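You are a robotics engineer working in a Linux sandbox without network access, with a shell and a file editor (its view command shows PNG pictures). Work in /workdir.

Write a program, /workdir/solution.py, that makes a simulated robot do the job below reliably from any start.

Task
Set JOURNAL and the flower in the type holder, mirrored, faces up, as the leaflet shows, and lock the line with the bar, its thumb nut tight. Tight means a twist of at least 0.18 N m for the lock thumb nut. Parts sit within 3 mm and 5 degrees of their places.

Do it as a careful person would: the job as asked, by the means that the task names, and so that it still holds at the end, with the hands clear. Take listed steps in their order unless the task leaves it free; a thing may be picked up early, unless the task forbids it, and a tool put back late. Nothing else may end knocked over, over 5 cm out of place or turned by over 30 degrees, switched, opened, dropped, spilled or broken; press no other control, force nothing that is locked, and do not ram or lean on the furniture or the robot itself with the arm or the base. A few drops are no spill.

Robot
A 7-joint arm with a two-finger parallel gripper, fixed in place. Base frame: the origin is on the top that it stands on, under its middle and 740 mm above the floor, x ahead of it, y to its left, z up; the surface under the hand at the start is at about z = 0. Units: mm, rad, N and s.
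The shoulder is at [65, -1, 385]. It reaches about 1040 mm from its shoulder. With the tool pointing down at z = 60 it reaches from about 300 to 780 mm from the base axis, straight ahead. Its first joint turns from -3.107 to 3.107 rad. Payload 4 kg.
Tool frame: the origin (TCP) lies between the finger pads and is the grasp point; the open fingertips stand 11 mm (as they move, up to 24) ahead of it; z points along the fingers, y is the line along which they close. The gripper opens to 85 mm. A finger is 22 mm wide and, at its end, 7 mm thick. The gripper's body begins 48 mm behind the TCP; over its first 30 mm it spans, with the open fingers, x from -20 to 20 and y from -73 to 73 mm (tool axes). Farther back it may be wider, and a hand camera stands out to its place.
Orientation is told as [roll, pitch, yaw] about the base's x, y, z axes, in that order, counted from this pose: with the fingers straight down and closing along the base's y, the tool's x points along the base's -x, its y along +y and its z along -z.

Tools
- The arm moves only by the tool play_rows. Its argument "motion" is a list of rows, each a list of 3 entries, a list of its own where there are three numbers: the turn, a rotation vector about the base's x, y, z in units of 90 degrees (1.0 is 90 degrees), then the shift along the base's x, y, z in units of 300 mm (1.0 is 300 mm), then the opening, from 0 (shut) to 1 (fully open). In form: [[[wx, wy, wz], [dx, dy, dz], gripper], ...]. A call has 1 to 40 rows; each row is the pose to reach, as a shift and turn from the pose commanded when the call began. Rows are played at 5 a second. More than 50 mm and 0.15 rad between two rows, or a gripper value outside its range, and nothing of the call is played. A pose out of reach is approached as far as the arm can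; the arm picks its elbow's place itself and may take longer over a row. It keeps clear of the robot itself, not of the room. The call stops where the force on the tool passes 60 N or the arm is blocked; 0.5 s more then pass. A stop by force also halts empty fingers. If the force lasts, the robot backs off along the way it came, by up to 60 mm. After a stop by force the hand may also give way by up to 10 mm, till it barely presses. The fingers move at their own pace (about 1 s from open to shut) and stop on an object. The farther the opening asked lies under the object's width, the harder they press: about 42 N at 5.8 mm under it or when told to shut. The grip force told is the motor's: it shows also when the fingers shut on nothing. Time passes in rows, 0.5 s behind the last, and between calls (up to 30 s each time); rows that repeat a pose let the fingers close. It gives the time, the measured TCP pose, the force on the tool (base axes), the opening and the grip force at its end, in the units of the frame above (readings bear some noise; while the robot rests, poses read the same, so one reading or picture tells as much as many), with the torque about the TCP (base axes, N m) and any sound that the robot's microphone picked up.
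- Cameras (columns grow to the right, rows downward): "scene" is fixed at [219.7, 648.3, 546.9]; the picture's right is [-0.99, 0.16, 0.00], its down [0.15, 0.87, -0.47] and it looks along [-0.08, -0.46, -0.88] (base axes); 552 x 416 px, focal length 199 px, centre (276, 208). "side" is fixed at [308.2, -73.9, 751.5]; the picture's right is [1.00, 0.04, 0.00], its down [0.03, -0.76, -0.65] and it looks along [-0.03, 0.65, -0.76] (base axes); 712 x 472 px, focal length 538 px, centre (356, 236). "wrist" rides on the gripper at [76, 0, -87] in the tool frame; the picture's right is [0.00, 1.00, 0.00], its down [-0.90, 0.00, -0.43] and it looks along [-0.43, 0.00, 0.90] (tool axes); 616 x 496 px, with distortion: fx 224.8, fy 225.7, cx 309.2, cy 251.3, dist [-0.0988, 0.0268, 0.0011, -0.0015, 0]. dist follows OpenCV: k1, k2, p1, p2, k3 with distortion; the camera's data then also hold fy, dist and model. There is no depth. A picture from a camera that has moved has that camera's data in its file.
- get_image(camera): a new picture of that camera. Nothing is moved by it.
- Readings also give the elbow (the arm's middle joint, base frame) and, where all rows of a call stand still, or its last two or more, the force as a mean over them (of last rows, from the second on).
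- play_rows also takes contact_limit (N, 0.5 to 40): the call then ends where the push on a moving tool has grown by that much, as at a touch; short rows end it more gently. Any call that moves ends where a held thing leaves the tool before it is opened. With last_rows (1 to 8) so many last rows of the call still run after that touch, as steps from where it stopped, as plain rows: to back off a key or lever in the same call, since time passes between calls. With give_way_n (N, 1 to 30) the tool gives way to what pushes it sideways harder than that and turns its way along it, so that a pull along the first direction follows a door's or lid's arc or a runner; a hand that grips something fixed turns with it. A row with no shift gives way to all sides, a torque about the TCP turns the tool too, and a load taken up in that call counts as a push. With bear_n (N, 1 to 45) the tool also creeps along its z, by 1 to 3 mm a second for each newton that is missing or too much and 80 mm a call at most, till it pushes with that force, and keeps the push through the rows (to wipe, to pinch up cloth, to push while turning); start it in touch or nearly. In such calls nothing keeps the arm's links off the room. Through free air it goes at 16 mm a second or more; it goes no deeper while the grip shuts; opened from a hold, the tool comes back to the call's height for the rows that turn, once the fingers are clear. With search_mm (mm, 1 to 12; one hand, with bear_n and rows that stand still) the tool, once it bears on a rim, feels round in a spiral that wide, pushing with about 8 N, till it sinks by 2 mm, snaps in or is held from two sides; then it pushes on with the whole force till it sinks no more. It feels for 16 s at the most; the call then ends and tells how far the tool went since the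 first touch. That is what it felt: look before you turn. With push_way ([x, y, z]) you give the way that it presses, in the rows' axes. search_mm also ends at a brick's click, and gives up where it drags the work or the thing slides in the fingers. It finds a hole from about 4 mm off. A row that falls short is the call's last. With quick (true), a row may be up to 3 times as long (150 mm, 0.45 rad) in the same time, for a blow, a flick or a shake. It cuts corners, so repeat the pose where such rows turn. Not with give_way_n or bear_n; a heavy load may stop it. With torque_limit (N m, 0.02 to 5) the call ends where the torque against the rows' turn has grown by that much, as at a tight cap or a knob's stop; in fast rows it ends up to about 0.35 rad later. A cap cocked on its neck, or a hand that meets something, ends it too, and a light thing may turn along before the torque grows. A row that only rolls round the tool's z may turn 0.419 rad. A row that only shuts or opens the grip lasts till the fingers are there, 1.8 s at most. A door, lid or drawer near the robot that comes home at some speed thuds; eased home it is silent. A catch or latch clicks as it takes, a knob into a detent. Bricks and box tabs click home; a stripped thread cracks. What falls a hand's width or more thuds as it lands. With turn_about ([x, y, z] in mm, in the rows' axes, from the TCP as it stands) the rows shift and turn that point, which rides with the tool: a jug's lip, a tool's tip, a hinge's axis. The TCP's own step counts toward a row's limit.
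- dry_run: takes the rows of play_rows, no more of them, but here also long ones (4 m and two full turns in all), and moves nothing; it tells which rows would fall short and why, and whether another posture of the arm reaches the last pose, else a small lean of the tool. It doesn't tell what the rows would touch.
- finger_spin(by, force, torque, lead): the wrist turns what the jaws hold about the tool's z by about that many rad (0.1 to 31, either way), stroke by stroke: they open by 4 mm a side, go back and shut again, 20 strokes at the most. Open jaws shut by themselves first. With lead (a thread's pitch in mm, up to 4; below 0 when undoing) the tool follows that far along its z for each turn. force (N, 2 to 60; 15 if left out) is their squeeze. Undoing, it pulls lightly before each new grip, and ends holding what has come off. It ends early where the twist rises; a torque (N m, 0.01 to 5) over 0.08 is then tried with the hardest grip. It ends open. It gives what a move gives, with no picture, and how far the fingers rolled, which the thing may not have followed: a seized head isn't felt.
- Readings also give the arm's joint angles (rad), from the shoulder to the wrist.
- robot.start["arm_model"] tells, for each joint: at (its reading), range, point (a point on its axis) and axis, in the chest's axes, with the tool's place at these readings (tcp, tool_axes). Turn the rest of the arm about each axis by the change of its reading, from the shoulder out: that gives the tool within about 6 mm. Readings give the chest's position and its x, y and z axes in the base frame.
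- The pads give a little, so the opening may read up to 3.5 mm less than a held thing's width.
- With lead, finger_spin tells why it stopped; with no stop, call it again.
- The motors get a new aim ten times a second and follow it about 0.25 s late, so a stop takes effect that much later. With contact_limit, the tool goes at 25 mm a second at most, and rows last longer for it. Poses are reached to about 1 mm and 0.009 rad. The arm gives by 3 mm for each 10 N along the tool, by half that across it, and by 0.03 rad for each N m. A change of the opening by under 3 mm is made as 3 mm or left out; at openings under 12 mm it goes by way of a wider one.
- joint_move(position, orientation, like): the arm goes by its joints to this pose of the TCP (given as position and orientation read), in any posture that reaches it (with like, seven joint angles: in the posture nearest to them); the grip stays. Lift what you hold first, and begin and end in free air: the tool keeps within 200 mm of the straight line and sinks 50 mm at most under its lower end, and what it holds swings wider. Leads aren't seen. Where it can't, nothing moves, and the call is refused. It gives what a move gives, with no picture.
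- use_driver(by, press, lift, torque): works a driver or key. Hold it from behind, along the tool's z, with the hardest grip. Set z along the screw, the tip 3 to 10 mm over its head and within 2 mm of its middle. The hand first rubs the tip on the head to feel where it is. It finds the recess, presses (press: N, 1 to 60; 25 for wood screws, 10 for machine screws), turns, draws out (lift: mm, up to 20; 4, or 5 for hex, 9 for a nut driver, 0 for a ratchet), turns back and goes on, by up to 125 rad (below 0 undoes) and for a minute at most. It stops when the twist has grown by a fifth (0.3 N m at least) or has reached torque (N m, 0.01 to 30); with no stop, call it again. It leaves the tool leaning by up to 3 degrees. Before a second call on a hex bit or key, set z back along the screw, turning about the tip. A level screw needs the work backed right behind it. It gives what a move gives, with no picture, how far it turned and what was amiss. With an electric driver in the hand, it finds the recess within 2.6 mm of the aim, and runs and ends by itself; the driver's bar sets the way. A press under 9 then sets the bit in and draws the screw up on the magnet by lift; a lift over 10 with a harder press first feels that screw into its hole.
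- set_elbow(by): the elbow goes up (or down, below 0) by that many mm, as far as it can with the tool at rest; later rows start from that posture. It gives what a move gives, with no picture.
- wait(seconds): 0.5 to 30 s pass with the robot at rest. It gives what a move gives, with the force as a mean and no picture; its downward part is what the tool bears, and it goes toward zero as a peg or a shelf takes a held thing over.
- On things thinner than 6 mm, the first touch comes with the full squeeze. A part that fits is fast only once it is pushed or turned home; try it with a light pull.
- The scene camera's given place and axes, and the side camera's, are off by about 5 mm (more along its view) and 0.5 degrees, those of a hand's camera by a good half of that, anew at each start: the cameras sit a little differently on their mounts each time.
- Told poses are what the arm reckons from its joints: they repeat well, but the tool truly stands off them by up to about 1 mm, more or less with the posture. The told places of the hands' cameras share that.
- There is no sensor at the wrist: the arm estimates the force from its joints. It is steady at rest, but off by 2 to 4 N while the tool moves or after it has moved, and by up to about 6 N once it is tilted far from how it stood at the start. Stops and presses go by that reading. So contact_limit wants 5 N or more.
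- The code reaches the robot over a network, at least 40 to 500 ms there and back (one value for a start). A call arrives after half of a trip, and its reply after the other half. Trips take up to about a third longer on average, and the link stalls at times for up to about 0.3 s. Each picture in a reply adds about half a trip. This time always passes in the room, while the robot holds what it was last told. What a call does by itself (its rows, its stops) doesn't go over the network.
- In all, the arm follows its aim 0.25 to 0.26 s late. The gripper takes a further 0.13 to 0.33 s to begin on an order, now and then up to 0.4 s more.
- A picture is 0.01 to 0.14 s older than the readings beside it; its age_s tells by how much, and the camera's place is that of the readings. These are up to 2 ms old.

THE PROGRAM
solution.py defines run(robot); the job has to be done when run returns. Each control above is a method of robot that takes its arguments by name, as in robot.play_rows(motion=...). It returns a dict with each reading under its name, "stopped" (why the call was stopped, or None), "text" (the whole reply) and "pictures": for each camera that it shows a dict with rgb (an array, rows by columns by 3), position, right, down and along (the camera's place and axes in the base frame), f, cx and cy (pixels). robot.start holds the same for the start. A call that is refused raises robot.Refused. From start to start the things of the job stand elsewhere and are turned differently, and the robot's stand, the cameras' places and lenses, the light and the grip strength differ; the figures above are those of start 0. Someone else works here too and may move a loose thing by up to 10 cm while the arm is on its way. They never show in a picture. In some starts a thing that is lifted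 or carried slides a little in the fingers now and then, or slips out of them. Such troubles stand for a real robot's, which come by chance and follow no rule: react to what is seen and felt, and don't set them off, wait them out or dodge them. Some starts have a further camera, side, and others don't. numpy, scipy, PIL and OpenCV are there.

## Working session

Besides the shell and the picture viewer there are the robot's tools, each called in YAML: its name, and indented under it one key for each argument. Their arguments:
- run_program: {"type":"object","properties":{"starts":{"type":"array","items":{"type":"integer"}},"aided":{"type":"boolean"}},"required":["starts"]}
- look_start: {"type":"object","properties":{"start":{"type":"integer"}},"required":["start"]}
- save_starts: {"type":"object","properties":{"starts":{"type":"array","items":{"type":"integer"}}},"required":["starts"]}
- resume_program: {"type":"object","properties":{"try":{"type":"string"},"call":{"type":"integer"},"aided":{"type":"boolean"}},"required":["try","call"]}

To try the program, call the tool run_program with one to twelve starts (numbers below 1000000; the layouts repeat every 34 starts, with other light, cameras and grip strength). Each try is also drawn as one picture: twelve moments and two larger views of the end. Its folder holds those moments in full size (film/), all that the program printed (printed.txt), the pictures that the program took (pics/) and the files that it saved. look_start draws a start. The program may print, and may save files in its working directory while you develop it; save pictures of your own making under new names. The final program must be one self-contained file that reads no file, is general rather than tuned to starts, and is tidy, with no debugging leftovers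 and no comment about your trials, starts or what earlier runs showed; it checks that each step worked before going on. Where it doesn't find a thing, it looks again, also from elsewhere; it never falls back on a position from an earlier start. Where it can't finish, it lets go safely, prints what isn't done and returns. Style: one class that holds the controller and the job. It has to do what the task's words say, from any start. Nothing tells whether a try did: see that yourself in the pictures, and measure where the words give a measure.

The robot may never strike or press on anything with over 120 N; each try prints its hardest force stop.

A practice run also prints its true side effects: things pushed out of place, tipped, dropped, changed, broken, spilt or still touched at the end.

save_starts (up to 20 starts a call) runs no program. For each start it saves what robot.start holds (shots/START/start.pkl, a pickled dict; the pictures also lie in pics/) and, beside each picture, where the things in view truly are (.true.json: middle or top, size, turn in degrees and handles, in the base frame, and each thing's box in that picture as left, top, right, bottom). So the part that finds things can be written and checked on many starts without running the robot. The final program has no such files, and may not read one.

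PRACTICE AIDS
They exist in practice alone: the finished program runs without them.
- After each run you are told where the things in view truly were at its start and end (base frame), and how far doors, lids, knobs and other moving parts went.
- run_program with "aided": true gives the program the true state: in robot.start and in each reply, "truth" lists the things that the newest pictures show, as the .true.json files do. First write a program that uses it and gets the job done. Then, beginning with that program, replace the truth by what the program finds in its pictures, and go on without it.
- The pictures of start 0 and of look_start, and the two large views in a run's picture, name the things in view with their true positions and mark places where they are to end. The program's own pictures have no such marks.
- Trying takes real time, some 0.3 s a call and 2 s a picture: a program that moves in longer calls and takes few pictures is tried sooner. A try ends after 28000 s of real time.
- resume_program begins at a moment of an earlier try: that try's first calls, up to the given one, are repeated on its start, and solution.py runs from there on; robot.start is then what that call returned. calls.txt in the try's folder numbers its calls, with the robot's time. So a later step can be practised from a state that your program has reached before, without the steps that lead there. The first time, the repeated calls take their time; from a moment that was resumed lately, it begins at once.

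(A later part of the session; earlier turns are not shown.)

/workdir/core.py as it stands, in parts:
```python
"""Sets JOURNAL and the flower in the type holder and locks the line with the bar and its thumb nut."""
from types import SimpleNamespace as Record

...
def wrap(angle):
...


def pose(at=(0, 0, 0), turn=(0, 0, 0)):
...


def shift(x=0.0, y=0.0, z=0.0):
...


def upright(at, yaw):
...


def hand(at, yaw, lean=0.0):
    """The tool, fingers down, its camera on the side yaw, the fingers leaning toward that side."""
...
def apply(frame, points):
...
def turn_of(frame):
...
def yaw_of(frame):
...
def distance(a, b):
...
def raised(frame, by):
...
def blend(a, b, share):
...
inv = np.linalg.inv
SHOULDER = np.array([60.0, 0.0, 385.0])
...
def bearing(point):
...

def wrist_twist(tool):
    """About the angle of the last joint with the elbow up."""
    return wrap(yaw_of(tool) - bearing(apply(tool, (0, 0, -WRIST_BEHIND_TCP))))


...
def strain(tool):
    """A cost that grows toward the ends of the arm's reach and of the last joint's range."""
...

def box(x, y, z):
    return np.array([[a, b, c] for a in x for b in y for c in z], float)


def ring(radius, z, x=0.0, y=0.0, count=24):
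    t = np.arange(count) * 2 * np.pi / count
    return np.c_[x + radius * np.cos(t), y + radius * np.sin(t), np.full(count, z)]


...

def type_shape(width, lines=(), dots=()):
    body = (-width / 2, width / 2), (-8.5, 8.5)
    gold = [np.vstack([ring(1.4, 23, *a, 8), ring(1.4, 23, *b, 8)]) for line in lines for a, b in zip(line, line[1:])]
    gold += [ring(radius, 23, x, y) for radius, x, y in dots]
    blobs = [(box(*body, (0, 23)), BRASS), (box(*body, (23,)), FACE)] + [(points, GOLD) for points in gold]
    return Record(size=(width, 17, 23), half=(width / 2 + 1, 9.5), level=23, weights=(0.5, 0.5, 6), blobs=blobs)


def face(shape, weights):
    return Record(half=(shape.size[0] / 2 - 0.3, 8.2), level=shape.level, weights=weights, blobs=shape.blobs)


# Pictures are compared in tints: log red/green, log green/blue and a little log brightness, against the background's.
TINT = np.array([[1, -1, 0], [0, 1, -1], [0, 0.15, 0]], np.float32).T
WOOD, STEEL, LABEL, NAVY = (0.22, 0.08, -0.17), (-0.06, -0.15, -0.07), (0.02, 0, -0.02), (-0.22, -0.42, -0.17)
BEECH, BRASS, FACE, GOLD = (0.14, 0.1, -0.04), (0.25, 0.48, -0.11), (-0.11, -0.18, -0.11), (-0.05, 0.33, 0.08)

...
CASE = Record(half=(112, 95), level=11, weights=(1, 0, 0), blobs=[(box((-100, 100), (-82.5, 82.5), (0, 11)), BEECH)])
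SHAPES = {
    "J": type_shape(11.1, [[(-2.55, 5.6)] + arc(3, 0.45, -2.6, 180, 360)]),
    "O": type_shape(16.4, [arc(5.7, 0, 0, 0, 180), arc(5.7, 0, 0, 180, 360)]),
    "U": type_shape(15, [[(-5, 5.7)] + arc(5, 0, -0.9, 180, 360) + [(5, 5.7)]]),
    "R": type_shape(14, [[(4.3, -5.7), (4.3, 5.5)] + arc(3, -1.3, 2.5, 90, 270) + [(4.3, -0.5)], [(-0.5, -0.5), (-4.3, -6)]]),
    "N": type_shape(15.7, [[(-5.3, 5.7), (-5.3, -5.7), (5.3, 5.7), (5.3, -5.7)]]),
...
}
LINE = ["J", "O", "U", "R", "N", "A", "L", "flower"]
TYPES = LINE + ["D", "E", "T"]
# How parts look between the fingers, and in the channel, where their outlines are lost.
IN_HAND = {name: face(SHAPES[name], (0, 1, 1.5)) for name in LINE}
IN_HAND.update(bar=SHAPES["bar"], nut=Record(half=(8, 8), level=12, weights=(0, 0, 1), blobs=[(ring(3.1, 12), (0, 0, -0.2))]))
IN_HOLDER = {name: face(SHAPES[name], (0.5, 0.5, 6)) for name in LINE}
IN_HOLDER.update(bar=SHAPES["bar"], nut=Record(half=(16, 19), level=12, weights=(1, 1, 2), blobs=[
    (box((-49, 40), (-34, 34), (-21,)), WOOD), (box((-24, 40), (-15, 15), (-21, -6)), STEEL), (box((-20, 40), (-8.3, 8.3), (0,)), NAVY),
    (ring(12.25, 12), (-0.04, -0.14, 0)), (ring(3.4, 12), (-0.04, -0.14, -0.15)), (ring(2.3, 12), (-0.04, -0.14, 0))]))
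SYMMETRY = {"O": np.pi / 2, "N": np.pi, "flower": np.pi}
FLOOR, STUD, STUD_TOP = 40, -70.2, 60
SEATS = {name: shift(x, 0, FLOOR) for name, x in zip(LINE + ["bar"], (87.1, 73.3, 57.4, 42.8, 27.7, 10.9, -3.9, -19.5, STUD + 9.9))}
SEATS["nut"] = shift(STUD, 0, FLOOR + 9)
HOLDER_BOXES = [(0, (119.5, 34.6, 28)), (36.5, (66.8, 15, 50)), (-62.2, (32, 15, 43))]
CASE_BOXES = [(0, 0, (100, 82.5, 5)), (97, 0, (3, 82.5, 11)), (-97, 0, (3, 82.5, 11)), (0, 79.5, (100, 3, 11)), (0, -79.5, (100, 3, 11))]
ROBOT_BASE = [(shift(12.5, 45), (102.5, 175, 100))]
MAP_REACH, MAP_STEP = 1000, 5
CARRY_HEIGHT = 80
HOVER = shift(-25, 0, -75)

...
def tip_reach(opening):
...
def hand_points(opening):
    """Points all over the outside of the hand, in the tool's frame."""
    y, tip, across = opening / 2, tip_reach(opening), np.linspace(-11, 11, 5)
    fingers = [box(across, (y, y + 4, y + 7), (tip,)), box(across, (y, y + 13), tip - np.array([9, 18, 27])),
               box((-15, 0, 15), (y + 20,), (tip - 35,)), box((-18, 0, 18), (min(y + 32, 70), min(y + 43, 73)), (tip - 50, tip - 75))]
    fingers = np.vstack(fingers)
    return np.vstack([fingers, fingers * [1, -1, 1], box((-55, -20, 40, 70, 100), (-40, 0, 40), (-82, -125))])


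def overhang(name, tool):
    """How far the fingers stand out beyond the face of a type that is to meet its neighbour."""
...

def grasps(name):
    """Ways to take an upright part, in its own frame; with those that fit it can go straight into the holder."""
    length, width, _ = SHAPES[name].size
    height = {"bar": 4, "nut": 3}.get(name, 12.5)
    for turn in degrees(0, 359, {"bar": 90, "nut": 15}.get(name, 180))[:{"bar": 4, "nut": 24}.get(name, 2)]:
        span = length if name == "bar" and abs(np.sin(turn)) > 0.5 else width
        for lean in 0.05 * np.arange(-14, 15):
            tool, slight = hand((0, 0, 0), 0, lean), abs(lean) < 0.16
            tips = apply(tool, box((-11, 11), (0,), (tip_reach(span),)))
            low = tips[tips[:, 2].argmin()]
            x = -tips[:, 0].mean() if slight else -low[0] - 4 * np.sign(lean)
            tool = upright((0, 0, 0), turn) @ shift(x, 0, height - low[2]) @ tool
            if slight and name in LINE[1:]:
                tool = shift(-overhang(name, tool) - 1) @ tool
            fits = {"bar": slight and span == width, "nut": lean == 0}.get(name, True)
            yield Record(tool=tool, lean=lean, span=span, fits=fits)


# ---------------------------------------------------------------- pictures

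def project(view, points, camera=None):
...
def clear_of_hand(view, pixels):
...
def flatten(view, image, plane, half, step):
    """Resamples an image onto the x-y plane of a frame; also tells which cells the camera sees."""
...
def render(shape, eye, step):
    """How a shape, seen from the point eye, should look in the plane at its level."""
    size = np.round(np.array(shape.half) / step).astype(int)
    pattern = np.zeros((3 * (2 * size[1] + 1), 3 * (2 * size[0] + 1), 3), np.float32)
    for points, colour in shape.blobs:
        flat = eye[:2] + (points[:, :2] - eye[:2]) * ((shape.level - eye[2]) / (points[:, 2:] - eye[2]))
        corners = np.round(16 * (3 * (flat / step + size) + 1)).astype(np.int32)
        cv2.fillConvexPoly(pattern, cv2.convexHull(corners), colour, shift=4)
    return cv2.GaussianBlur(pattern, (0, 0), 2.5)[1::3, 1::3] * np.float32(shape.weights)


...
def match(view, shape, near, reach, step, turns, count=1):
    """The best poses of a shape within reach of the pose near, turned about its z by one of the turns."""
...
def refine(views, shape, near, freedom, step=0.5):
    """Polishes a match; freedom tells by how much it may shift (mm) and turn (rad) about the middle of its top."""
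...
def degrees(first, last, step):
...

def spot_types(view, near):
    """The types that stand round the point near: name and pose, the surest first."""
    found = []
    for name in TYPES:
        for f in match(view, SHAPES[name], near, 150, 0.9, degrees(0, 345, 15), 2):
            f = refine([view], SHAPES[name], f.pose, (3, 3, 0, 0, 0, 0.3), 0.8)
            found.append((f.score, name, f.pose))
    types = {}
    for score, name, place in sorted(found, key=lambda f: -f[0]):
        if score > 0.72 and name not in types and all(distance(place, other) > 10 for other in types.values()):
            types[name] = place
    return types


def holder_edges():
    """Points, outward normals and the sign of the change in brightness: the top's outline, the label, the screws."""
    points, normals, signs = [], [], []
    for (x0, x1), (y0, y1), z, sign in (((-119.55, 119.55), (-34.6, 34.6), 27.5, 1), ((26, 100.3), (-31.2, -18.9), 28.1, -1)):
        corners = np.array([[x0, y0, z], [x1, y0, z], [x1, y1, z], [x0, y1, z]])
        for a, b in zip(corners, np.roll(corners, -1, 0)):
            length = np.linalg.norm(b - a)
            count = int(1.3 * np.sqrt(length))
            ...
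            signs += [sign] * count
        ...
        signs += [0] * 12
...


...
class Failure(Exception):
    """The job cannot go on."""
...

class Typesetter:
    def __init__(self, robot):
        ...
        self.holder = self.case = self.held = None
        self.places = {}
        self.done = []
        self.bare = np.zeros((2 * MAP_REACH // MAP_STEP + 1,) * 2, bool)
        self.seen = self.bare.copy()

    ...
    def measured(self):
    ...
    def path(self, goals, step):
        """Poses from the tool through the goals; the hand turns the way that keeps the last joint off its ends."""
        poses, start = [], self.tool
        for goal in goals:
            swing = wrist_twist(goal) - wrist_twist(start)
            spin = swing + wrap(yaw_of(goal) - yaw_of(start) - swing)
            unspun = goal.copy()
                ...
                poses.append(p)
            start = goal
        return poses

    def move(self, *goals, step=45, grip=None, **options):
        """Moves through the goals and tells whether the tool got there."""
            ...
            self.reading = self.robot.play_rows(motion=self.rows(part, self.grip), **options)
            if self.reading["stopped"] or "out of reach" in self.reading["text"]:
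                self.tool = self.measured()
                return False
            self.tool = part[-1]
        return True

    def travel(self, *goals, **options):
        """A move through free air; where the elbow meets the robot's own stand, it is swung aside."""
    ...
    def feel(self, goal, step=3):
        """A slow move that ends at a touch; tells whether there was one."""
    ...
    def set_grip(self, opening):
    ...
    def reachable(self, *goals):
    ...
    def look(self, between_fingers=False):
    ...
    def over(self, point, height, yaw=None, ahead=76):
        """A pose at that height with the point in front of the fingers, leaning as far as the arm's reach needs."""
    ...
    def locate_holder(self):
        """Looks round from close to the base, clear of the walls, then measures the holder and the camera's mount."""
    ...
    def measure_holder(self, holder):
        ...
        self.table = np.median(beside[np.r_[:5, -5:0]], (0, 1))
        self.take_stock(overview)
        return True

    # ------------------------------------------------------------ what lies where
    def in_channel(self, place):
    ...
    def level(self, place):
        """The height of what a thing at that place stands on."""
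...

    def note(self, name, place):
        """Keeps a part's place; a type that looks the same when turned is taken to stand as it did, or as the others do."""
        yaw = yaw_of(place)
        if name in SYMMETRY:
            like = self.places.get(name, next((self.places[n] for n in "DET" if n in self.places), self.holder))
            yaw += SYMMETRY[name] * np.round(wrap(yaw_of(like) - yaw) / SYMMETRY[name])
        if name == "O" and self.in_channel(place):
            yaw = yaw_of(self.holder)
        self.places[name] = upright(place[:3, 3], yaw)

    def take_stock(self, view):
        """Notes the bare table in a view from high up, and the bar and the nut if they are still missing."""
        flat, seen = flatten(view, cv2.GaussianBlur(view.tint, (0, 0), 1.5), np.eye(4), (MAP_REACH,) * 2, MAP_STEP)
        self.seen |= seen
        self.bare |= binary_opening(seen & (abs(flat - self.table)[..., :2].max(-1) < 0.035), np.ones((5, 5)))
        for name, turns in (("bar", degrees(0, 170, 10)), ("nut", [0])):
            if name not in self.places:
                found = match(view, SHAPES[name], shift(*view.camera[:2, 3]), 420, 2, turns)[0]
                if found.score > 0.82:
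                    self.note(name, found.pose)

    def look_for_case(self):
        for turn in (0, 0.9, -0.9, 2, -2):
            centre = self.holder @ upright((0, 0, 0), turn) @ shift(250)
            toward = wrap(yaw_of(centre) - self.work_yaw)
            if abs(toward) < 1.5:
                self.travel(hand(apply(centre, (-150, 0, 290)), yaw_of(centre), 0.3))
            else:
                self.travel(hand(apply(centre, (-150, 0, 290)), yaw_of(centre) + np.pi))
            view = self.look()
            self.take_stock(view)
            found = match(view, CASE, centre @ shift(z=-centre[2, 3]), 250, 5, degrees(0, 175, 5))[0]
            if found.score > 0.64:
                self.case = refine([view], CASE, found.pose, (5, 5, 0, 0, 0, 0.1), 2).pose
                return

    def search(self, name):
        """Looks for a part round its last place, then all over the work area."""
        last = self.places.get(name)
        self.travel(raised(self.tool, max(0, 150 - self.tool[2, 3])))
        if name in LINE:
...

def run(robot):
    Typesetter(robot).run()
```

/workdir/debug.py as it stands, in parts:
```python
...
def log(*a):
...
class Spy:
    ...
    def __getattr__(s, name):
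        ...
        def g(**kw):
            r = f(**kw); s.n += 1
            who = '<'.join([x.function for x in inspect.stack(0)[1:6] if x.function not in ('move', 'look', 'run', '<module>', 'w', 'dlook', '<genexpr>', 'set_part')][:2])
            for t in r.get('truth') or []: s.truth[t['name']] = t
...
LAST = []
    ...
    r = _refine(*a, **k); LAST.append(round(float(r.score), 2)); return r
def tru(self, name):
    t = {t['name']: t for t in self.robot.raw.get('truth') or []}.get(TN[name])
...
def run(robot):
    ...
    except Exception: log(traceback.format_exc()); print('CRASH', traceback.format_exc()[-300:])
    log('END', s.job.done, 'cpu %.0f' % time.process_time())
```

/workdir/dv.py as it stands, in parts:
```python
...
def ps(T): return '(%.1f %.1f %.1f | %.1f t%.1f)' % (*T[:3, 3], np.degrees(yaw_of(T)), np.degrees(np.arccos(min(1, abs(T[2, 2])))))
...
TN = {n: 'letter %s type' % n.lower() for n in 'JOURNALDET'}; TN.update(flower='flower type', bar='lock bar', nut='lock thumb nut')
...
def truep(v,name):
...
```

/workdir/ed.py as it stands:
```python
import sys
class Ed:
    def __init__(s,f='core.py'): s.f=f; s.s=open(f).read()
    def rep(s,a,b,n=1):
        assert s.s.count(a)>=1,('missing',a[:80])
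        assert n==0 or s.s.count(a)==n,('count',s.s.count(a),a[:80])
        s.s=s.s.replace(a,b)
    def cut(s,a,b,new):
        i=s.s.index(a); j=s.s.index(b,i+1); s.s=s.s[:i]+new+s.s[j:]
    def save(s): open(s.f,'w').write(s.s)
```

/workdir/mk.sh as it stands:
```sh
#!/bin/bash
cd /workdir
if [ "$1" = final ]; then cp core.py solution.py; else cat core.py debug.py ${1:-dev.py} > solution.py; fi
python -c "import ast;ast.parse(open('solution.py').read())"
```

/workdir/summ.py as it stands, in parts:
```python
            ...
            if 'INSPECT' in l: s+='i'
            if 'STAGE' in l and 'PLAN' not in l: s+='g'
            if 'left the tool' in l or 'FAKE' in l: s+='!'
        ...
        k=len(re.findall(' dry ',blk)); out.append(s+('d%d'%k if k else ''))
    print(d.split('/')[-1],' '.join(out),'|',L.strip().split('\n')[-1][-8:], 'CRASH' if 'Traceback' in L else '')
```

```bash
cd /workdir && cp core.py core_v2.py && cat > e1.py <<'E'
from ed import Ed
e=Ed()
e.rep('''def wrist_twist(tool):''','''def wrist_twist(tool):''')
e.rep('''def box(x, y, z):
    return np.array([[a, b, c] for a in x for b in y for c in z], float)
''','''def box(x, y, z):
    return np.array([[a, b, c] for a in x for b in y for c in z], float)


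def block(length, width, height, margin=0):
    x, y = length / 2 + margin, width / 2 + margin
    return box((-x, x), (-y, y), (0, height))
''')
e.cut('def type_shape(','def face(','''def type_shape(width, lines=(), dots=()):
    body = block(width, 17, 23)
    gold = [np.vstack([ring(1.4, 23, *a, 8), ring(1.4, 23, *b, 8)]) for line in lines for a, b in zip(line, line[1:])]
    gold += [ring(radius, 23, x, y) for radius, x, y in dots]
    blobs = [(body, BRASS), (body[1::2], FACE)] + [(points, GOLD) for points in gold]
    return Record(size=(width, 17, 23), half=(width / 2 + 1, 9.5), level=23, weights=(0.5, 0.5, 6), blobs=blobs)


def fallen_shape(size, colour, weights, on_side=False):
    """A part that has fallen over; a type on its side has its dark face toward +x."""
    body = block(*size)
    blobs = [(body, colour)] + [(body[4:], FACE)] * on_side
    return Record(size=size, half=(size[0] / 2 + 9, size[1] / 2 + 9), level=size[2], weights=weights, blobs=blobs, on_side=on_side)


''')
e.rep('''LINE = ["J", "O", "U", "R", "N", "A", "L", "flower"]
TYPES = LINE + ["D", "E", "T"]
''','''LINE = ["J", "O", "U", "R", "N", "A", "L", "flower"]
SPARES = ["D", "E", "T"]
TYPES = LINE + SPARES
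# Fallen things go by their kind and size; which letter a fallen type bears is seen once it stands again.
FALLEN = {("type", size): fallen_shape(size, BRASS, (0, 1, 0.7), size[2] < 23)
          for width in (15, 11, 13, 17, 19) for size in ((21, 17, width), (21, width, 17), (width, 17, 23))}
FALLEN["bar", (9, 59.5, 16.6)] = fallen_shape((9, 59.5, 16.6), NAVY, (1, 1, 0.5))
FALLEN["nut", (12, 24.5, 24.5)] = fallen_shape((12, 24.5, 24.5), STEEL, (1, 1, 0.4))
SHAPES.update(FALLEN)
''')
e.cut('HOLDER_BOXES =','MAP_REACH,','''HOLDER_BOXES = [(0, 0, (239, 69.2, 28)), (36.5, 0, (133.6, 30, 50)), (-62.2, 0, (64, 30, 43)), (STUD, 0, (6, 6, STUD_TOP))]
CASE_BOXES = [(0, 0, (200, 165, 5)), (97, 0, (6, 165, 11)), (-97, 0, (6, 165, 11)), (0, 79.5, (200, 6, 11)), (0, -79.5, (200, 6, 11))]
ROBOT_BASE = (shift(12.5, 45), (205, 350, 100))
''')
e.rep("CARRY_HEIGHT = 80\n","CLEARANCE = 10\n")
e.rep('''    return np.vstack([fingers, fingers * [1, -1, 1], box((-55, -20, 40, 70, 100), (-40, 0, 40), (-82, -125))])
''','''    camera, wrist = box((-55, -20, 40, 70, 100), (-40, 0, 40), (-82, -125)), [ring(50, z, count=8) for z in (-190, -260, -340)]
    return np.vstack([fingers, fingers * [1, -1, 1], camera, *wrist])
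''')
e.cut('def grasps(','# ---------------------------------------------------------------- pictures','''def plain_grasps(name):
    """Ways to take a part, in its own frame; with those that fit it can go straight to its seat."""
    length, width, tall = SHAPES[name].size
    height = 12.5 if name in TYPES else 4 if name == "bar" else max(3, tall - 17)
    for turn in degrees(0, 345, 15) if name == "nut" else degrees(0, 270, 90):
        lengthwise = name != "nut" and abs(np.sin(turn)) > 0.5
        span = length if lengthwise else width
        for lean in 0.05 * np.arange(-14, 15):
            tool, slight = hand((0, 0, 0), 0, lean), abs(lean) < 0.16
            tips = apply(tool, box((-11, 11), (0,), (tip_reach(span),)))
            low = tips[tips[:, 2].argmin()]
            x = -tips[:, 0].mean() if slight else -low[0] - 4 * np.sign(lean)
            tool = upright((0, 0, 0), turn) @ shift(x, 0, height - low[2]) @ tool
            if slight and not lengthwise and name in LINE[1:]:
                tool = shift(-overhang(name, tool) - 1) @ tool
            fits = not lengthwise and {"bar": slight, "nut": lean == 0}.get(name, name not in FALLEN)
            yield Record(tool=tool, lean=lean, span=span, fits=fits, tipped=np.eye(4))


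def righting_grasps(name):
    """Ways to take a fallen part and tip it over its -x edge, with the fingertips off the table before and after."""
    shape = FALLEN[name]
    length, width, tall = shape.size
    angle, ways = (np.pi / 2, ((np.pi, 0.92), (0, -0.65))) if shape.on_side else (0.92, ((0, 0),))
    for turn, lean in ways:
        z = 2.5 + 11 * np.sin(abs(lean)) if lean else tall / 2 - 4
        x = (2.5 + 11 * np.sin(angle - abs(lean)) - z * np.cos(angle)) / np.sin(angle) - length / 2
        yield Record(tool=hand((x, 0, z), turn, lean) @ shift(z=-tip_reach(width)), lean=0, span=width, fits=True,
                     tipped=pose((-length / 2, 0, 0), (0, -angle, 0)) @ shift(length / 2))


def grasps(name):
    return [*plain_grasps(name), *(righting_grasps(name) if name in FALLEN else ())]


''')
e.rep('''    for points, colour in shape.blobs:
        flat =''','''    for points, colour in shape.blobs:
        if np.ptp(points[:, 0]) == 0 and eye[0] < points[0, 0]:  # an end that faces away
            continue
        flat =''')
e.cut('def spot_types(','def holder_edges(','''def spot_types(view, near, reach):
    """The types that stand round the point near: name and pose, the surest first."""
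    found = []
    for name in TYPES:
        for f in match(view, SHAPES[name], near, reach, 0.9, degrees(0, 345, 15), 3):
            f = refine([view], SHAPES[name], f.pose, (3, 3, 0, 0, 0, 0.3), 0.8)
            found.append(((f.score + refine([view], FACES[name], f.pose, (1, 1, 0, 0, 0, 0.1), 0.8).score) / 2, name, f.pose))
    types = {}
    for score, name, place in sorted(found, key=lambda f: -f[0]):
        if score > 0.7 and name not in types and all(distance(place, other) > 10 for other in types.values()):
            types[name] = place
    return types


def stands_out(view, shape, place, table):
    """Whether the middle of a shape at that place differs from the table in tint as it should."""
    top = flatten(view, view.tint[..., 1], place @ shift(z=shape.level), (5, 5), 1)[0]
    return (np.median(top) - table[1]) / shape.blobs[0][1][1] > 0.55


''')
e.rep('''IN_HOLDER = {name: face(SHAPES[name], (0.5, 0.5, 6)) for name in LINE}
IN_HOLDER.update(bar=''','''FACES = {name: face(SHAPES[name], (0.5, 0.5, 6)) for name in TYPES}
IN_HOLDER = dict(FACES, bar=''')
e.rep('''        self.places = {}
        self.done = []
''','''        self.places = {}  # where each part was last seen
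        self.homes = {}  # where each type was first seen
        self.done = set()  # the parts seen in their seats
        self.lost = None  # near where something has to be looked for
        self.dismissed = []  # places where a closer look found nothing to take
        self.failed = []  # poses of the tool at which a grasp has failed
        self.line_checked = True
        self.tight = False
''')
e.rep('''        poses, start = [], self.tool
        for goal in goals:
            swing = wrist_twist(goal) - wrist_twist(start)
''','''        poses, start, joint = [], self.tool, self.reading["joint angles"][6]
        for goal in goals:
            swing = wrist_twist(goal) - joint - wrap(wrist_twist(start) - joint)
''')
e.rep('''            start = goal
''','''            start, joint = goal, wrist_twist(goal)
''')
e.rep('''            if self.reading["stopped"] or "out of reach" in self.reading["text"]:
                self.tool = self.measured()
                return False
            self.tool = part[-1]
        return True
''','''            stopped = self.reading["stopped"] or "out of reach" in self.reading["text"]
            self.tool = self.measured() if stopped else part[-1]
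            if self.held is not None and self.reading["opening"] < self.span - 5:
                raise Slip
            if stopped:
                return False
        return True
''')
e.rep('''        self.take_stock(overview)
        return True
''','''        self.map_table(overview)
        for name, turns in (("bar", degrees(0, 170, 10)), ("nut", [0])):
            found = match(overview, SHAPES[name], shift(*overview.camera[:2, 3]), 420, 2, turns)[0]
            if found.score > 0.82:
                self.note(name, found.pose)
        return True
''')
e.cut('    def note(self','def run(robot)','''    def note(self, name, place):
        """Keeps a part's place; a type that looks the same when turned is taken to stand as it did, or as the others do."""
        (x, y, z), yaw = place[:3, 3], yaw_of(place)
        if name in SYMMETRY:
            like = self.places.get(name, next((self.places[n] for n in SPARES if n in self.places), self.holder))
            yaw += SYMMETRY[name] * np.round(wrap(yaw_of(like) - yaw) / SYMMETRY[name])
        self.places[name] = upright((x, y, self.level(place) if z - self.level(place) < 6 else z), yaw)

    def lose(self, name):
        self.lost = self.places.pop(name)
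        self.done.discard(name)

    def seat(self, name):
        return self.homes[name] if name in SPARES else self.holder @ SEATS[name]

    def seated(self, name, slack=1.0):
        off = inv(self.seat(name)) @ self.places[name]
        if name in SPARES:
            return np.linalg.norm(off[:3, 3]) < 25 and abs(yaw_of(off)) < 0.35
        return np.linalg.norm(off[:3, 3]) < 1.2 * slack and (name == "nut" or abs(yaw_of(off)) < 0.07 * slack)

    def map_table(self, view):
        """Notes where a view from high up shows bare table."""
        flat, seen = flatten(view, cv2.GaussianBlur(view.tint, (0, 0), 1.5), np.eye(4), (MAP_REACH,) * 2, MAP_STEP)
        self.seen |= seen
        self.bare |= binary_opening(seen & (abs(flat - self.table)[..., :2].max(-1) < 0.035), np.ones((5, 5)))

    def look_for_case(self):
        for turn in (0, 0.9, -0.9, 2, -2):
            centre = self.holder @ upright((0, 0, 0), turn) @ shift(250)
            toward = wrap(yaw_of(centre) - self.work_yaw)
            if abs(toward) < 1.5:
                self.travel(hand(apply(centre, (-150, 0, 290)), yaw_of(centre), 0.3))
            else:
                self.travel(hand(apply(centre, (-150, 0, 290)), yaw_of(centre) + np.pi))
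            view = self.look()
            self.map_table(view)
            found = match(view, CASE, centre @ shift(z=-centre[2, 3]), 250, 5, degrees(0, 175, 5))[0]
            if found.score > 0.64:
                self.case = refine([view], CASE, found.pose, (5, 5, 0, 0, 0, 0.1), 2).pose
                return

    def note_types(self, view, near, reach):
        """Notes the types that stand round a point and forgets those that have gone; tells whether there were any."""
        types = {name: place for name, place in spot_types(view, near, reach).items() if name not in self.done or name in SPARES}
        for name in sorted(TYPES, key=lambda n: n in SYMMETRY):
            if name in types:
                self.note(name, types[name])
                self.homes.setdefault(name, self.places[name])
            elif name in self.places and not self.in_channel(self.places[name]) and distance(self.places[name], near) < reach - 10:
                if clear_of_hand(view, project(view, apply(self.places[name], block(20, 20, 23)))).all():
                    del self.places[name]
        self.done -= set(SPARES)
        self.done |= {name for name in SPARES if name in self.places and self.seated(name)}
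        return bool(types)

    def without_types(self, view):
        """A view with the standing types painted out."""
        tint = view.tint.copy()
        for name in set(TYPES) & set(self.places):
            outline = project(view, apply(self.places[name], block(*SHAPES[name].size, 2)))
            cv2.fillConvexPoly(tint, cv2.convexHull(np.round(outline).astype(np.int32)), self.table.tolist())
        return Record(**dict(vars(view), tint=tint))

    def suspects(self, view, names, near):
        """Places in a view where one of these shapes may lie, the likeliest first."""
        view, found = self.without_types(view), []
        for name in names:
            for f in match(view, SHAPES[name], near, 260, 1.5, [0] if name == "nut" else degrees(0, 165, 15), 3):
                if f.score > 0.6 and stands_out(view, SHAPES[name], f.pose, self.table):
                    found.append(f)
        return [f.pose for f in sorted(found, key=lambda f: -f.score)]

    def inspect(self, names, spot):
        """Looks at a spot from above and from two sides, and notes which of these shapes lies there, if any."""
        crowding, point = self.crowding(None), (*spot[:2, 3], self.level(spot))
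        tours = [[self.over(point, 105, bearing(point) + turn) @ shift(x, y) for x, y in ((0, 0), (65, 90), (65, -90))] for turn in degrees(-180, 150, 30)]
        views = []
        for tool in min(tours, key=lambda tour: sum(strain(tool) + crowding(tool, 40) for tool in tour)):
            self.travel(tool)
            views.append(self.look())
            if len(views) == 1 and names[0] in FALLEN and self.note_types(views[0], shift(*point), 25) and self.standing_at(spot):
                return True
        views, options = [self.without_types(view) for view in views], []
        for name in names:
            shape = SHAPES[name]
            top = match(views[0], shape, shift(*point), 30, 1, [0] if name == "nut" else degrees(0, 170, 10))[0].pose
            top[2, 3] = self.level(top)
            for lift, turn in product((0, 14, 28) if top[2, 3] > 5 else (0,), (0, np.pi)):
                options.append((refine(views, shape, top @ upright((0, 0, lift), turn), (4, 4, 6, 0, 0, 0.3), 0.8), name))
        found, name = max(options, key=lambda option: option[0].score)
        if found.score < 0.68 or not -8 < found.pose[2, 3] < (70 if self.level(found.pose) > 5 else 30):
            return False
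        self.note(name, found.pose)
        return True

    def standing_at(self, spot):
        return any(np.linalg.norm((self.places[name] - spot)[:2, 3]) < 14 for name in TYPES if name in self.places)

    def lookouts(self, name, lost):
        """Points round which a part may lie, the likeliest first, and the side to look from."""
        if lost is not None:
            yield lost, 0
        if name in TYPES:
            self.look_for_case()
            if self.case is not None:
                yield self.case, 0
        inward = upright(SHOULDER, bearing(self.holder[:3, 3])) @ shift(300)
        points = [self.holder, inward, self.holder @ shift(-150, -130), self.holder @ shift(130, -130), lost]
        points += [(self.holder if lost is None else lost) @ shift(x, y) for x, y, _ in ring(190, 0, count=6)]
        for turn in (0, 1.2, -1.2):
            yield from ((point, turn) for point in points + [self.case] if point is not None)

    def search(self, name):
        """Looks for a part until it is seen standing, or something is seen that has fallen over."""
        kind, lost, self.lost = "type" if name in TYPES else name, self.lost, None
        names = [name] * (kind != "type") + [key for key in FALLEN if key[0] == kind]
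        self.travel(raised(self.tool, max(0, 150 - self.tool[2, 3])))
        for count, (place, turn) in enumerate(self.lookouts(name, lost)):
            near = shift(*place[:2, 3], self.level(place))
            tool = self.over(near[:3, 3], 175, bearing(near[:3, 3]) + turn, 35)
            if self.crowding(None)(tool, 85) > 0.5 or not self.reachable(tool) or not self.travel(tool):
                continue
            view = self.look()
            self.map_table(view)
            if kind == "type":
                self.note_types(view, near, 150)
            for spot in self.suspects(view, names[:2], near):
                wanted = name not in self.places or kind == "type" and any(n not in self.places for n in TYPES)
                if wanted and all(np.linalg.norm((spot - other)[:2, 3]) > 20 for other in self.dismissed):
                    if not self.inspect(names, spot):
                        self.dismissed.append(spot)
                    if self.fallen():
                        return
            if name in self.places and (count > 0 or lost is None or all(n in self.places for n in self.homes)):
                return
        raise Failure(f"the {name} was not found")

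    def fallen(self):
        return next((name for name in self.places if name in FALLEN), None)

    def sight(self, name):
        """Measures a part that should lie just below the hand; tells whether it does."""
        view, near = self.look(between_fingers=True), self.places[name]
        if name in FALLEN:
            view = self.without_types(view)
        shape = IN_HOLDER[name] if name in IN_HOLDER and self.in_channel(near) else SHAPES[name]
        found = match(view, shape, near, 14, 0.7, [0] if name == "nut" else degrees(-24, 24, 8))[0]
        ways = [found.pose @ upright((0, 0, 0), turn) for turn in ((0, np.pi) if name == "bar" else (0,))]
        found = max((refine([view], shape, way, (3, 3, 0, 0, 0, 0.3 * (name != "nut"))) for way in ways), key=lambda f: f.score)
        if name in TYPES:
            found.score = max(found.score, refine([view], FACES[name], found.pose, (1, 1, 0, 0, 0, 0.1)).score - 0.1)
        if found.score < (0.6 if name in FALLEN else 0.72):
            return False
        self.note(name, found.pose)
        return True

    def check_line(self):
        """Looks over the types that are set; those that seem out of place will be looked at closely."""
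        self.line_checked = True
        if "bar" in self.done or not self.done & set(LINE):
            return
        self.travel(raised(self.tool, max(0, 130 - self.tool[2, 3])), self.over(apply(self.holder, (35, 0, FLOOR)), 110, self.work_yaw, 45))
        view = self.look()
        for name in self.done & set(LINE):
            found = refine([view], FACES[name], self.places[name], (3, 3, 0, 0, 0, 0.2))
            self.note(name, found.pose)
            if found.score < 0.65 or not self.seated(name, 1.7):
                self.done.discard(name)

    # ------------------------------------------------------------ planning

    def obstacles(self, but):
        """Boxes (frame of the foot, size) round all that is known to stand on the table."""
        boxes = [ROBOT_BASE] + [(self.holder @ shift(x, y), size) for x, y, size in HOLDER_BOXES]
        boxes += [(self.case @ shift(x, y), size) for x, y, size in CASE_BOXES if self.case is not None]
        return boxes + [(place, SHAPES[name].size) for name, place in self.places.items() if name != but]

    @staticmethod
    def cells(points):
        return np.round((np.clip(points[:, :2], -MAP_REACH, MAP_REACH) + MAP_REACH) / MAP_STEP).astype(np.int32)

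    def height_map(self, boxes, margin):
        heights = np.zeros(self.bare.shape, np.float32)
        for top, corners in sorted(((frame[2, 3] + size[2], apply(frame, block(*size, margin))) for frame, size in boxes), key=lambda b: b[0]):
            cv2.fillConvexPoly(heights, cv2.convexHull(self.cells(corners)), float(top))
        return heights

    def unknown_heights(self):
        """A map of how high the things may be that are neither bare table nor known: they are taken to rise steeply."""
        unknown = binary_opening(self.seen & ~self.bare & (self.height_map(self.obstacles(None), 20) == 0), np.ones((5, 5)))
        return np.minimum(2 * MAP_STEP * (distance_transform_edt(unknown) - distance_transform_edt(~unknown) + 2), 280)

    def crowding(self, name):
        """A function that rates how near the hand, at a pose and opening, comes to things other than the named part."""
        boxes, heights = [(inv(frame), np.multiply(size, (0.5, 0.5, 1))) for frame, size in self.obstacles(name)], self.unknown_heights()

        def rate(tool, opening):
            points = apply(tool, hand_points(opening))
            gaps = np.array([np.linalg.norm(np.maximum(abs(apply(frame, points)) - half, 0), axis=1).min() for frame, half in boxes])
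            column, row = self.cells(points).T
            return (0.04 * np.maximum(6 - gaps, 0) ** 2 + 5 * (gaps < 0.3)).sum() + 0.04 * max(0, (heights[row, column] - points[:, 2]).max())

        return rate

    def rank(self, name, place, options, crowding):
        """The cost and the grasp for each option that is within reach with the part at that place, the easiest first."""
        ranked = []
        for grasp in options:
            tool = place @ grasp.tool
            at_seat = 0 if name == "nut" or name in FALLEN else strain(self.seat(name) @ grasp.tool)
            grasp.fits = grasp.fits and at_seat < 2
            cost = 2 * abs(grasp.lean) + strain(tool) + strain(tool @ HOVER) + (at_seat if grasp.fits else 1.5)
            if cost < 10:
                cost += sum(np.linalg.norm(turn_of(tool @ inv(other))) < 0.2 and distance(tool, other) < 20 for other in self.failed)
                ranked.append((cost + crowding(tool, grasp.span + 16), grasp))
        return sorted(ranked, key=lambda option: option[0])

    def plan(self, name):
        """The easiest grasp that the arm can reach."""
        place = self.places[name]
        options = [grasp for _, grasp in self.rank(name, place, grasps(name), self.crowding(name))]
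        if not options:
            raise Failure("a part lies out of reach")
        return next((g for g in options[:40] if self.reachable(place @ g.tool @ HOVER, place @ g.tool)), options[0])

    def free_spot(self, name, grasp):
        """A pose on bare table near the held part, from which, unless it is tipped over there, it can be taken in a fitting way."""
        now, crowding = self.tool @ self.held, self.crowding(name)
        room = MAP_STEP * distance_transform_edt(self.bare & (self.height_map(self.obstacles(name), 10) == 0))
        y, x = np.indices(room.shape) * MAP_STEP - MAP_REACH
        cost = np.hypot(x - now[0, 3], y - now[1, 3]) + 8 * np.maximum(90 - room, 0) + 10 * np.maximum(abs(np.hypot(x - SHOULDER[0], y) - 450) - 80, 0)
        fitting, options = [g for g in grasps(name) if g.fits and g.lean == 0], []
        for turn in degrees(0, 345, 15):
            spot = upright((x.flat[cost.argmin()], y.flat[cost.argmin()], 0), turn)
            tool = self.put(spot @ grasp.tipped)
            for later, way in [(0, grasp)] if grasp.fits else self.rank(name, spot, fitting, crowding)[:1]:
                options.append((strain(tool) + crowding(tool, self.span + 10) + later, spot, [tool] + [spot @ way.tool] * (way is not grasp)))
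        options.sort(key=lambda option: option[0])
        return next((spot for _, spot, tools in options if self.reachable(*tools)), options[0][1]) @ grasp.tipped

    # ------------------------------------------------------------ handling

    def pick(self, name, grasp):
        """Takes the part below the hand; tells whether it is held."""
        tool = self.places[name] @ grasp.tool
        if not self.feel(tool @ shift(z=-40), 20) and (not self.feel(tool, 5) or distance(self.tool, tool) < 3):
            self.set_grip(0)
            if -3.5 < self.reading["opening"] - grasp.span < (4 if name in FALLEN else 1.5):
                self.held, self.span, self.part = inv(self.tool) @ self.places[name], grasp.span, name
                return True
            self.set_grip(grasp.span + 16)
        self.move(self.tool @ shift(z=-70))
        return False

    def put(self, place):
        """The pose of the tool that brings the held part to a place."""
        return place @ inv(self.held)

    def carry(self, place, above=None):
        """Takes the held part over a place, just clear of what stands on the way, then to that height above it."""
        heights = np.maximum(self.height_map(self.obstacles(self.part), CLEARANCE), np.minimum(self.unknown_heights(), 70))
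        load, foot = np.vstack([hand_points(self.span), apply(self.held, block(*SHAPES[self.part].size))]), (self.tool @ self.held)[2, 3]
        height = foot + CLEARANCE * (foot - self.places[self.part][2, 3] < CLEARANCE)
        for tool in [self.tool] + self.path([self.put(place)], 8):
            points = apply(tool, load)
            column, row = self.cells(points).T
            height = max(height, (heights[row, column] - points[:, 2]).max() + (tool @ self.held)[2, 3] + CLEARANCE)
        goals = [raised(self.tool, height - foot), raised(self.put(place), height - place[2, 3])]
        if not self.travel(*goals, *[raised(self.put(place), above)] if above else (), step=25):
            raise Blocked

    def gauge(self, level=None):
        """Measures how the part sits in the fingers; level is the height of its foot, where a touch has told that."""
        view, shape = self.look(between_fingers=True), IN_HAND[self.part]
        near = view.tool @ self.held
        near[2, 3] = near[2, 3] if level is None else level
        found = refine([view], shape, match(view, shape, near, 8, 0.5, [0])[0].pose, (3, 1, 0, 0, 0, 0), 0.4)
        if found.score > 0.6:
            self.held[[0, 2], 3] = (inv(view.tool) @ found.pose)[[0, 2], 3]

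    def lower(self, place, beyond=3):
        """Lowers the held part at a place until it touches; gives how far above the place it stopped."""
        self.feel(raised(self.put(place), -beyond))
        height = (self.measured() @ self.held)[2, 3] - place[2, 3]
        self.move(raised(self.put(place), height + 0.2))
        return height

    def let_go(self):
        self.note(self.part, self.tool @ self.held)
        self.held = None
        self.set_grip(self.span + 10)
        self.move(self.tool @ shift(z=-25), raised(self.tool @ shift(z=-25), 50))

    def put_down(self, place):
        self.carry(place, 14)
        self.lower(place, 12)
        self.let_go()

    def drop_off(self):
        """Sets the held part down on whatever lies below it."""
        now = self.tool @ self.held
        self.lower(raised(now, -now[2, 3]))
        self.let_go()
        self.lose(self.part)

    def set_type(self):
        """Stands the held type in the channel, coming from the side, and slides it up to the line as far as the fingers allow."""
        seat = self.seat(self.part)

        def short():
            out = overhang(self.part, inv(self.held))
            return out + 0.7 if out > 0.2 and self.part != LINE[0] else 0

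        off = inv(self.holder) @ self.places[self.part]
        if not self.in_channel(self.places[self.part]) or abs(yaw_of(off)) > 0.2 or off[0, 3] < STUD:
            self.carry(seat @ shift(-short() - 8, 65 * np.sign(off[1, 3] - 60)))
            self.carry(seat @ shift(-short() - 8), 30)
            self.gauge()
            for side in (0, 1.5, -1.5):
                entry = seat @ shift(-short() - 8, side)
                self.move(raised(self.put(entry), 16))
                if self.lower(entry) < 7:
                    break
        self.gauge(seat[2, 3])
        self.feel(raised(self.put(seat @ shift(-short())), 0.4), 2)
        self.let_go()

    def set_bar(self):
        """Lowers the held bar over the stud."""
        seat = self.seat("bar")
        self.carry(seat, STUD_TOP + 7 - FLOOR)
        self.gauge()
        for off in ((0, 0), (0, 0), (1, 0), (-1, 0), (0, 1), (0, -1)):
            self.move(raised(self.put(seat @ shift(*off)), STUD_TOP + 5 - FLOOR))
            if self.lower(seat @ shift(*off)) < 6:
                break
            self.gauge(self.holder[2, 3] + STUD_TOP)
        self.let_go()

    def set_nut(self):
        """Brings the held nut onto the tip of the stud and screws it down."""
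        self.held = self.held @ upright((0, 0, 0), yaw_of(self.tool) - yaw_of(self.tool @ self.held))
        tip = upright(apply(self.holder, (STUD, 0, STUD_TOP)), self.work_yaw)
        self.carry(tip, 9)
        self.gauge()
        for _ in range(3):
            self.move(raised(self.put(tip), 4))
            if self.lower(tip, 7) < -1.5:
                break
            self.gauge(tip[2, 3])
        self.held = None
        self.screw()

    def screw(self):
        """Turns the nut under the hand until it is tight."""
        tool = hand(apply(self.holder, (STUD, 0, FLOOR + 38)), self.work_yaw)
        for _ in range(10):
            self.reading = self.robot.finger_spin(by=12.6, force=15, torque=0.3, lead=1.25)
            self.tool, why = self.measured(), self.reading["stopped"] or ""
            self.tight = "rose to the torque" in why
            self.move(tool, grip=0.5)
            if why:
                break
        self.places["nut"] = self.seat("nut")
        self.move(raised(self.tool, 75))

    # ------------------------------------------------------------ the job

    def handle(self, name, grasp):
        """Takes the held part where it belongs, or puts it down so that it can be taken in a better way."""
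        if name in FALLEN or not grasp.fits:
            self.put_down(self.free_spot(name, grasp))
        elif name in SPARES:
            self.put_down(self.homes[name])
        else:
            {"bar": self.set_bar, "nut": self.set_nut}.get(name, self.set_type)()
        if name in FALLEN:
            self.lose(name)

    def step(self, name):
        """Looks at a part from close up and, unless it is in its seat, handles it once."""
        expected, grasp = self.places[name], self.plan(name)
        if not self.travel(expected @ grasp.tool @ HOVER, grip=(grasp.span + 16) / 85):
            self.failed.append(expected @ grasp.tool)
        elif not self.sight(name):
            self.lose(name)
        elif name not in FALLEN and self.seated(name) and (name != "nut" or self.tight):
            self.done.add(name)
            self.line_checked &= name != LINE[-1]
        elif distance(expected, self.places[name]) < 6 and abs(yaw_of(inv(expected) @ self.places[name])) < 0.2:
            if not self.pick(name, grasp):
                self.failed.append(expected @ grasp.tool)
                return
            self.failed.clear()
            try:
                try:
                    self.handle(name, grasp)
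                except Blocked:
                    self.drop_off()
            except Slip:
                self.places[name], self.held, self.line_checked = self.tool @ self.held, None, False
                self.lose(name)

    def todo(self):
        return [name for name in list(SEATS) + [n for n in SPARES if n in self.homes] if name not in self.done]

    def run(self):
        try:
            self.locate_holder()
            for _ in range(150):
                if not self.line_checked:
                    self.check_line()
                if not self.todo():
                    break
                name = self.fallen() or self.todo()[0]
                if name in self.places and (self.lost is None or name in FALLEN):
                    self.step(name)
                else:
                    self.search(name)
        except Failure as failure:
            print(f"Stopped: {failure}.")
        if self.todo():
            print(f"Not in place: {', '.join(self.todo())}.")
        self.travel(raised(self.tool, max(0, 220 - self.tool[2, 3])))


''')
e.rep('''class Typesetter:''','''class Blocked(Exception):
    """The held part could not be taken where it was meant to go."""


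class Typesetter:''')
e.rep('from types import Simple','from itertools import product\nfrom types import Simple')
e.save()

d=Ed('debug.py')
d.cut('def tru(self','def run(robot)','''def truths(self): return {t['name']: t for t in self.robot.raw.get('truth') or []}
def tpose(t): return upright(np.array(t['centre'][:2] + [t['foot_top_z'][0]]), np.radians(t['yaw']))
def tru(self, name):
    T = truths(self)
    if name in FALLEN and T and name in self.places:
        t = min((T[TN[n]] for n in TN if TN[n] in T), key=lambda t: distance(tpose(t), self.places[name]), default=None)
    else: t = T.get(TN.get(name))
    if not t: return ''
    return 'TRUE ' + (t['name'] if name in FALLEN else '') + ps(inv(self.holder) @ tpose(t)) + ' tilt %s' % t['tilt'] + (' top %s' % t['foot_top_z'][1] if t['tilt'] else '')
def gdev(s):
    t = truths(s).get(TN[s.part])
    return '' if not t else 'dev %s' % (inv(s.holder)[:3, :3] @ (s.measured() @ s.held - tpose(t))[:3, 3])
def wrapm(name, after, before=None):
    f = getattr(Typesetter, name)
    def w(self, *a, **k):
        LAST.clear()
        if before: before(self, *a)
        r = f(self, *a, **k); log('  ', name.upper(), *after(self, r, *a)); return r
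    setattr(Typesetter, name, w)
def head(s, n):
    n = (s.todo() or ['-'])[0]
    if n != getattr(s, 'cur', None): s.cur = n; log('=====', n)
def hp(s, n): return ps(inv(s.holder) @ s.places[n]) if n in s.places else None
wrapm('sight', lambda s, r, n, *a: (n, r, LAST[:], hp(s, n), tru(s, n)))
wrapm('gauge', lambda s, r, *a: (s.part, LAST[:], ps(inv(s.holder) @ s.measured() @ s.held), 'held', s.held[:3, 3], tru(s, s.part), gdev(s)))
wrapm('plan', lambda s, r, n, *a: (n, 'lean %.2f turn %.0f' % (r.lean, np.degrees(yaw_of(r.tool))), 'fits' if r.fits else 'STAGE'), head)
wrapm('search', lambda s, r, n: (n, hp(s, n), 'missing', [n for n in TN if n not in s.places], s.fallen()), head)
wrapm('look_for_case', lambda s, r: (s.case is not None and ps(inv(s.holder) @ s.case), LAST[:]))
wrapm('lower', lambda s, r, *a: ('%.1f' % r,))
wrapm('free_spot', lambda s, r, *a: (ps(inv(s.holder) @ r), ps(s.put(r))))
wrapm('suspects', lambda s, r, *a: [ps(inv(s.holder) @ p) for p in r])
wrapm('inspect', lambda s, r, *a: (r, sorted(LAST)[::-1][:4], s.fallen(), s.fallen() and (hp(s, s.fallen()), tru(s, s.fallen()))))
wrapm('check_line', lambda s, r: (LAST[:], [n for n in LINE if n in s.done]))
''')
d.rep("'set_part')]","'step', 'handle')]")
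d.rep("s.job.done,","s.job.todo(),")
d.save()
s=Ed('summ.py'); s.rep("if 'STAGE' in l and 'PLAN' not in l","if 'FREE_SPOT' in l"); s.rep("L.strip().split('\\n')[-1][-8:]","L.strip().split('\\n')[-1][:60]"); s.save()
E
python e1.py && ./mk.sh && cat > t10.py <<'E'
from dv import *
import time
class R: start=dict(orientation=[0,0,0],position=[0,0,0])
def job(v):
    J=Typesetter(R); J.holder=v.holder; J.case=v.case; J.table=v.table; return J
names=[k for k in FALLEN if k[0]=='type']
for run in ['015_start1','015_start26','015_start0','015_start28']:
  for v in [v for v in views(run) if v.who=='search'][:7]:
    J=job(v); c=apply(v.tool,(35,0,175)); near=shift(*c[:2],J.level(shift(*c)))
    J.places={n:p for n,p in v.places.items() if n in LINE and J.in_channel(p)}; J.done=set(J.places)
    t=time.time(); J.note_types(v,near,150); t=time.time()-t
    bad=[n for n in J.places if truep(v,n) is None or distance(truep(v,n),J.places[n])>6]
    miss=[n for n in TYPES if n not in J.places and truep(v,n) is not None and distance(truep(v,n),near)<150 and clear_of_hand(v,project(v,apply(truep(v,n),block(20,20,23)))).all()]
    t2=time.time(); sus=J.suspects(v,names[:2],near); t2=time.time()-t2
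    def who(p):
        d,n=min((distance(truep(v,n),p),n) for n in TYPES if truep(v,n) is not None); return '%s%.0f'%(n,d)
    print(run,v.n,'%.1f %.1fs'%(t,t2),len(J.places),'bad',bad,'miss',miss,'sus',[who(p) for p in sus])
E
python t10.py
```

```text
015_start1 8 8.8 0.7s 11 bad [] miss [] sus []
015_start1 34 8.6 0.7s 11 bad [] miss [] sus []
015_start1 35 8.7 0.7s 6 bad [] miss [] sus []
015_start1 36 8.8 0.7s 6 bad [] miss ['T'] sus []
015_start1 37 8.8 0.7s 6 bad [] miss [] sus []
015_start1 38 8.6 0.7s 10 bad [] miss ['L'] sus []
015_start1 39 8.7 0.8s 6 bad [] miss [] sus ['T8', 'T11']
015_start26 8 8.6 0.8s 11 bad [] miss [] sus []
015_start26 24 8.6 0.7s 11 bad [] miss [] sus []
015_start26 34 8.2 0.7s 11 bad [] miss [] sus []
015_start26 35 8.3 0.7s 5 bad [] miss [] sus []
015_start26 36 8.0 0.7s 5 bad [] miss [] sus ['T46', 'T44']
015_start26 37 8.4 0.7s 5 bad [] miss [] sus []
015_start26 38 8.1 0.7s 11 bad [] miss [] sus []
015_start0 8 7.9 0.7s 11 bad [] miss [] sus []
015_start0 19 7.6 0.6s 10 bad [] miss [] sus []
015_start0 20 7.6 0.7s 2 bad [] miss ['U', 'L', 'T'] sus ['U35', 'U34', 'flower39', 'flower38', 'N30', 'N30']
015_start0 21 8.3 0.7s 2 bad [] miss [] sus []
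015_start0 22 8.0 0.7s 2 bad [] miss [] sus ['U54', 'U52', 'T44', 'T43']
015_start0 23 8.0 0.7s 2 bad [] miss [] sus []
015_start0 24 8.1 0.7s 10 bad [] miss [] sus []
015_start28 8 7.7 0.7s 11 bad [] miss [] sus []
015_start28 15 7.6 0.7s 10 bad [] miss ['O'] sus ['O1', 'O1']
015_start28 16 7.6 0.7s 10 bad [] miss ['O'] sus ['O2', 'O0']
015_start28 17 8.0 0.7s 1 bad [] miss [] sus []
015_start28 18 8.2 0.7s 1 bad [] miss ['T'] sus []
015_start28 19 7.9 0.6s 1 bad [] miss [] sus []
015_start28 20 7.5 0.6s 10 bad [] miss ['O'] sus ['O0', 'O2']
```

```bash
cd /workdir && cat > e1.py <<'E'
from ed import Ed
e=Ed()
e.rep('''            elif name in self.places and not self.in_channel(self.places[name]) and distance(self.places[name], near) < reach - 10:
''','''            elif name in self.places and max(near[2, 3], self.places[name][2, 3]) < 10 and distance(self.places[name], near) < reach - 10:
''')
e.cut('    def suspects(','    def inspect(','''    def suspects(self, view, names, near):
        """Places in a view where one of these shapes may lie, on the table or on the holder, the likeliest first."""
        view, found = self.without_types(view), []
        for name in names:
            for f in match(view, SHAPES[name], shift(*near[:2, 3]), 260, 1.5, [0] if name == "nut" else degrees(0, 165, 15), 3):
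                if f.score > 0.6 and stands_out(view, SHAPES[name], f.pose, self.table):
                    higher = blend(f.pose, view.camera, 33 / view.camera[2, 3])
                    found.append((f.score, shift(*(higher if self.level(higher) > 5 else f.pose)[:3, 3])))
        return [spot for _, spot in sorted(found, key=lambda f: -f[0])]

''')
e.save()
E
python e1.py; cat > dev.py <<'E'

# ======== fake drops
DROPS = ['J', 'O']
STOP = 'U'
_carry = Typesetter.carry
def fcarry(self, place, above=None):
    if not hasattr(self, 'rng'): self.rng = np.random.default_rng(int(abs(self.robot.start['position'][0]) * 10)); self.drops = list(DROPS)
    if self.part in self.drops:
        self.drops.remove(self.part); r = self.rng
        up = raised(self.tool, 45); share = r.uniform(0.05, 0.9)
        at = up[:3, 3] + share * (self.put(place) - up)[:3, 3] * [1, 1, 0]
        tilted = pose(turn=r.normal(size=3) * [0.35, 0.35, 0.3]) @ up; tilted[:3, 3] = at + [0, 0, 20]
        self.travel(up, tilted); self.move(self.tool, grip=0.6); self.move(raised(self.tool, 40), raised(up, 60), step=25) if False else None
        log('FAKE drop', self.part, ps(inv(self.holder) @ self.tool @ self.held))
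        raise Slip
    return _carry(self, place, above)
Typesetter.carry = fcarry
_todo = Typesetter.todo
Typesetter.todo = lambda self: [n for n in _todo(self) if n in SPARES or list(SEATS).index(n) < list(SEATS).index(STOP)]
E
./mk.sh
```

```text
(no output)
```

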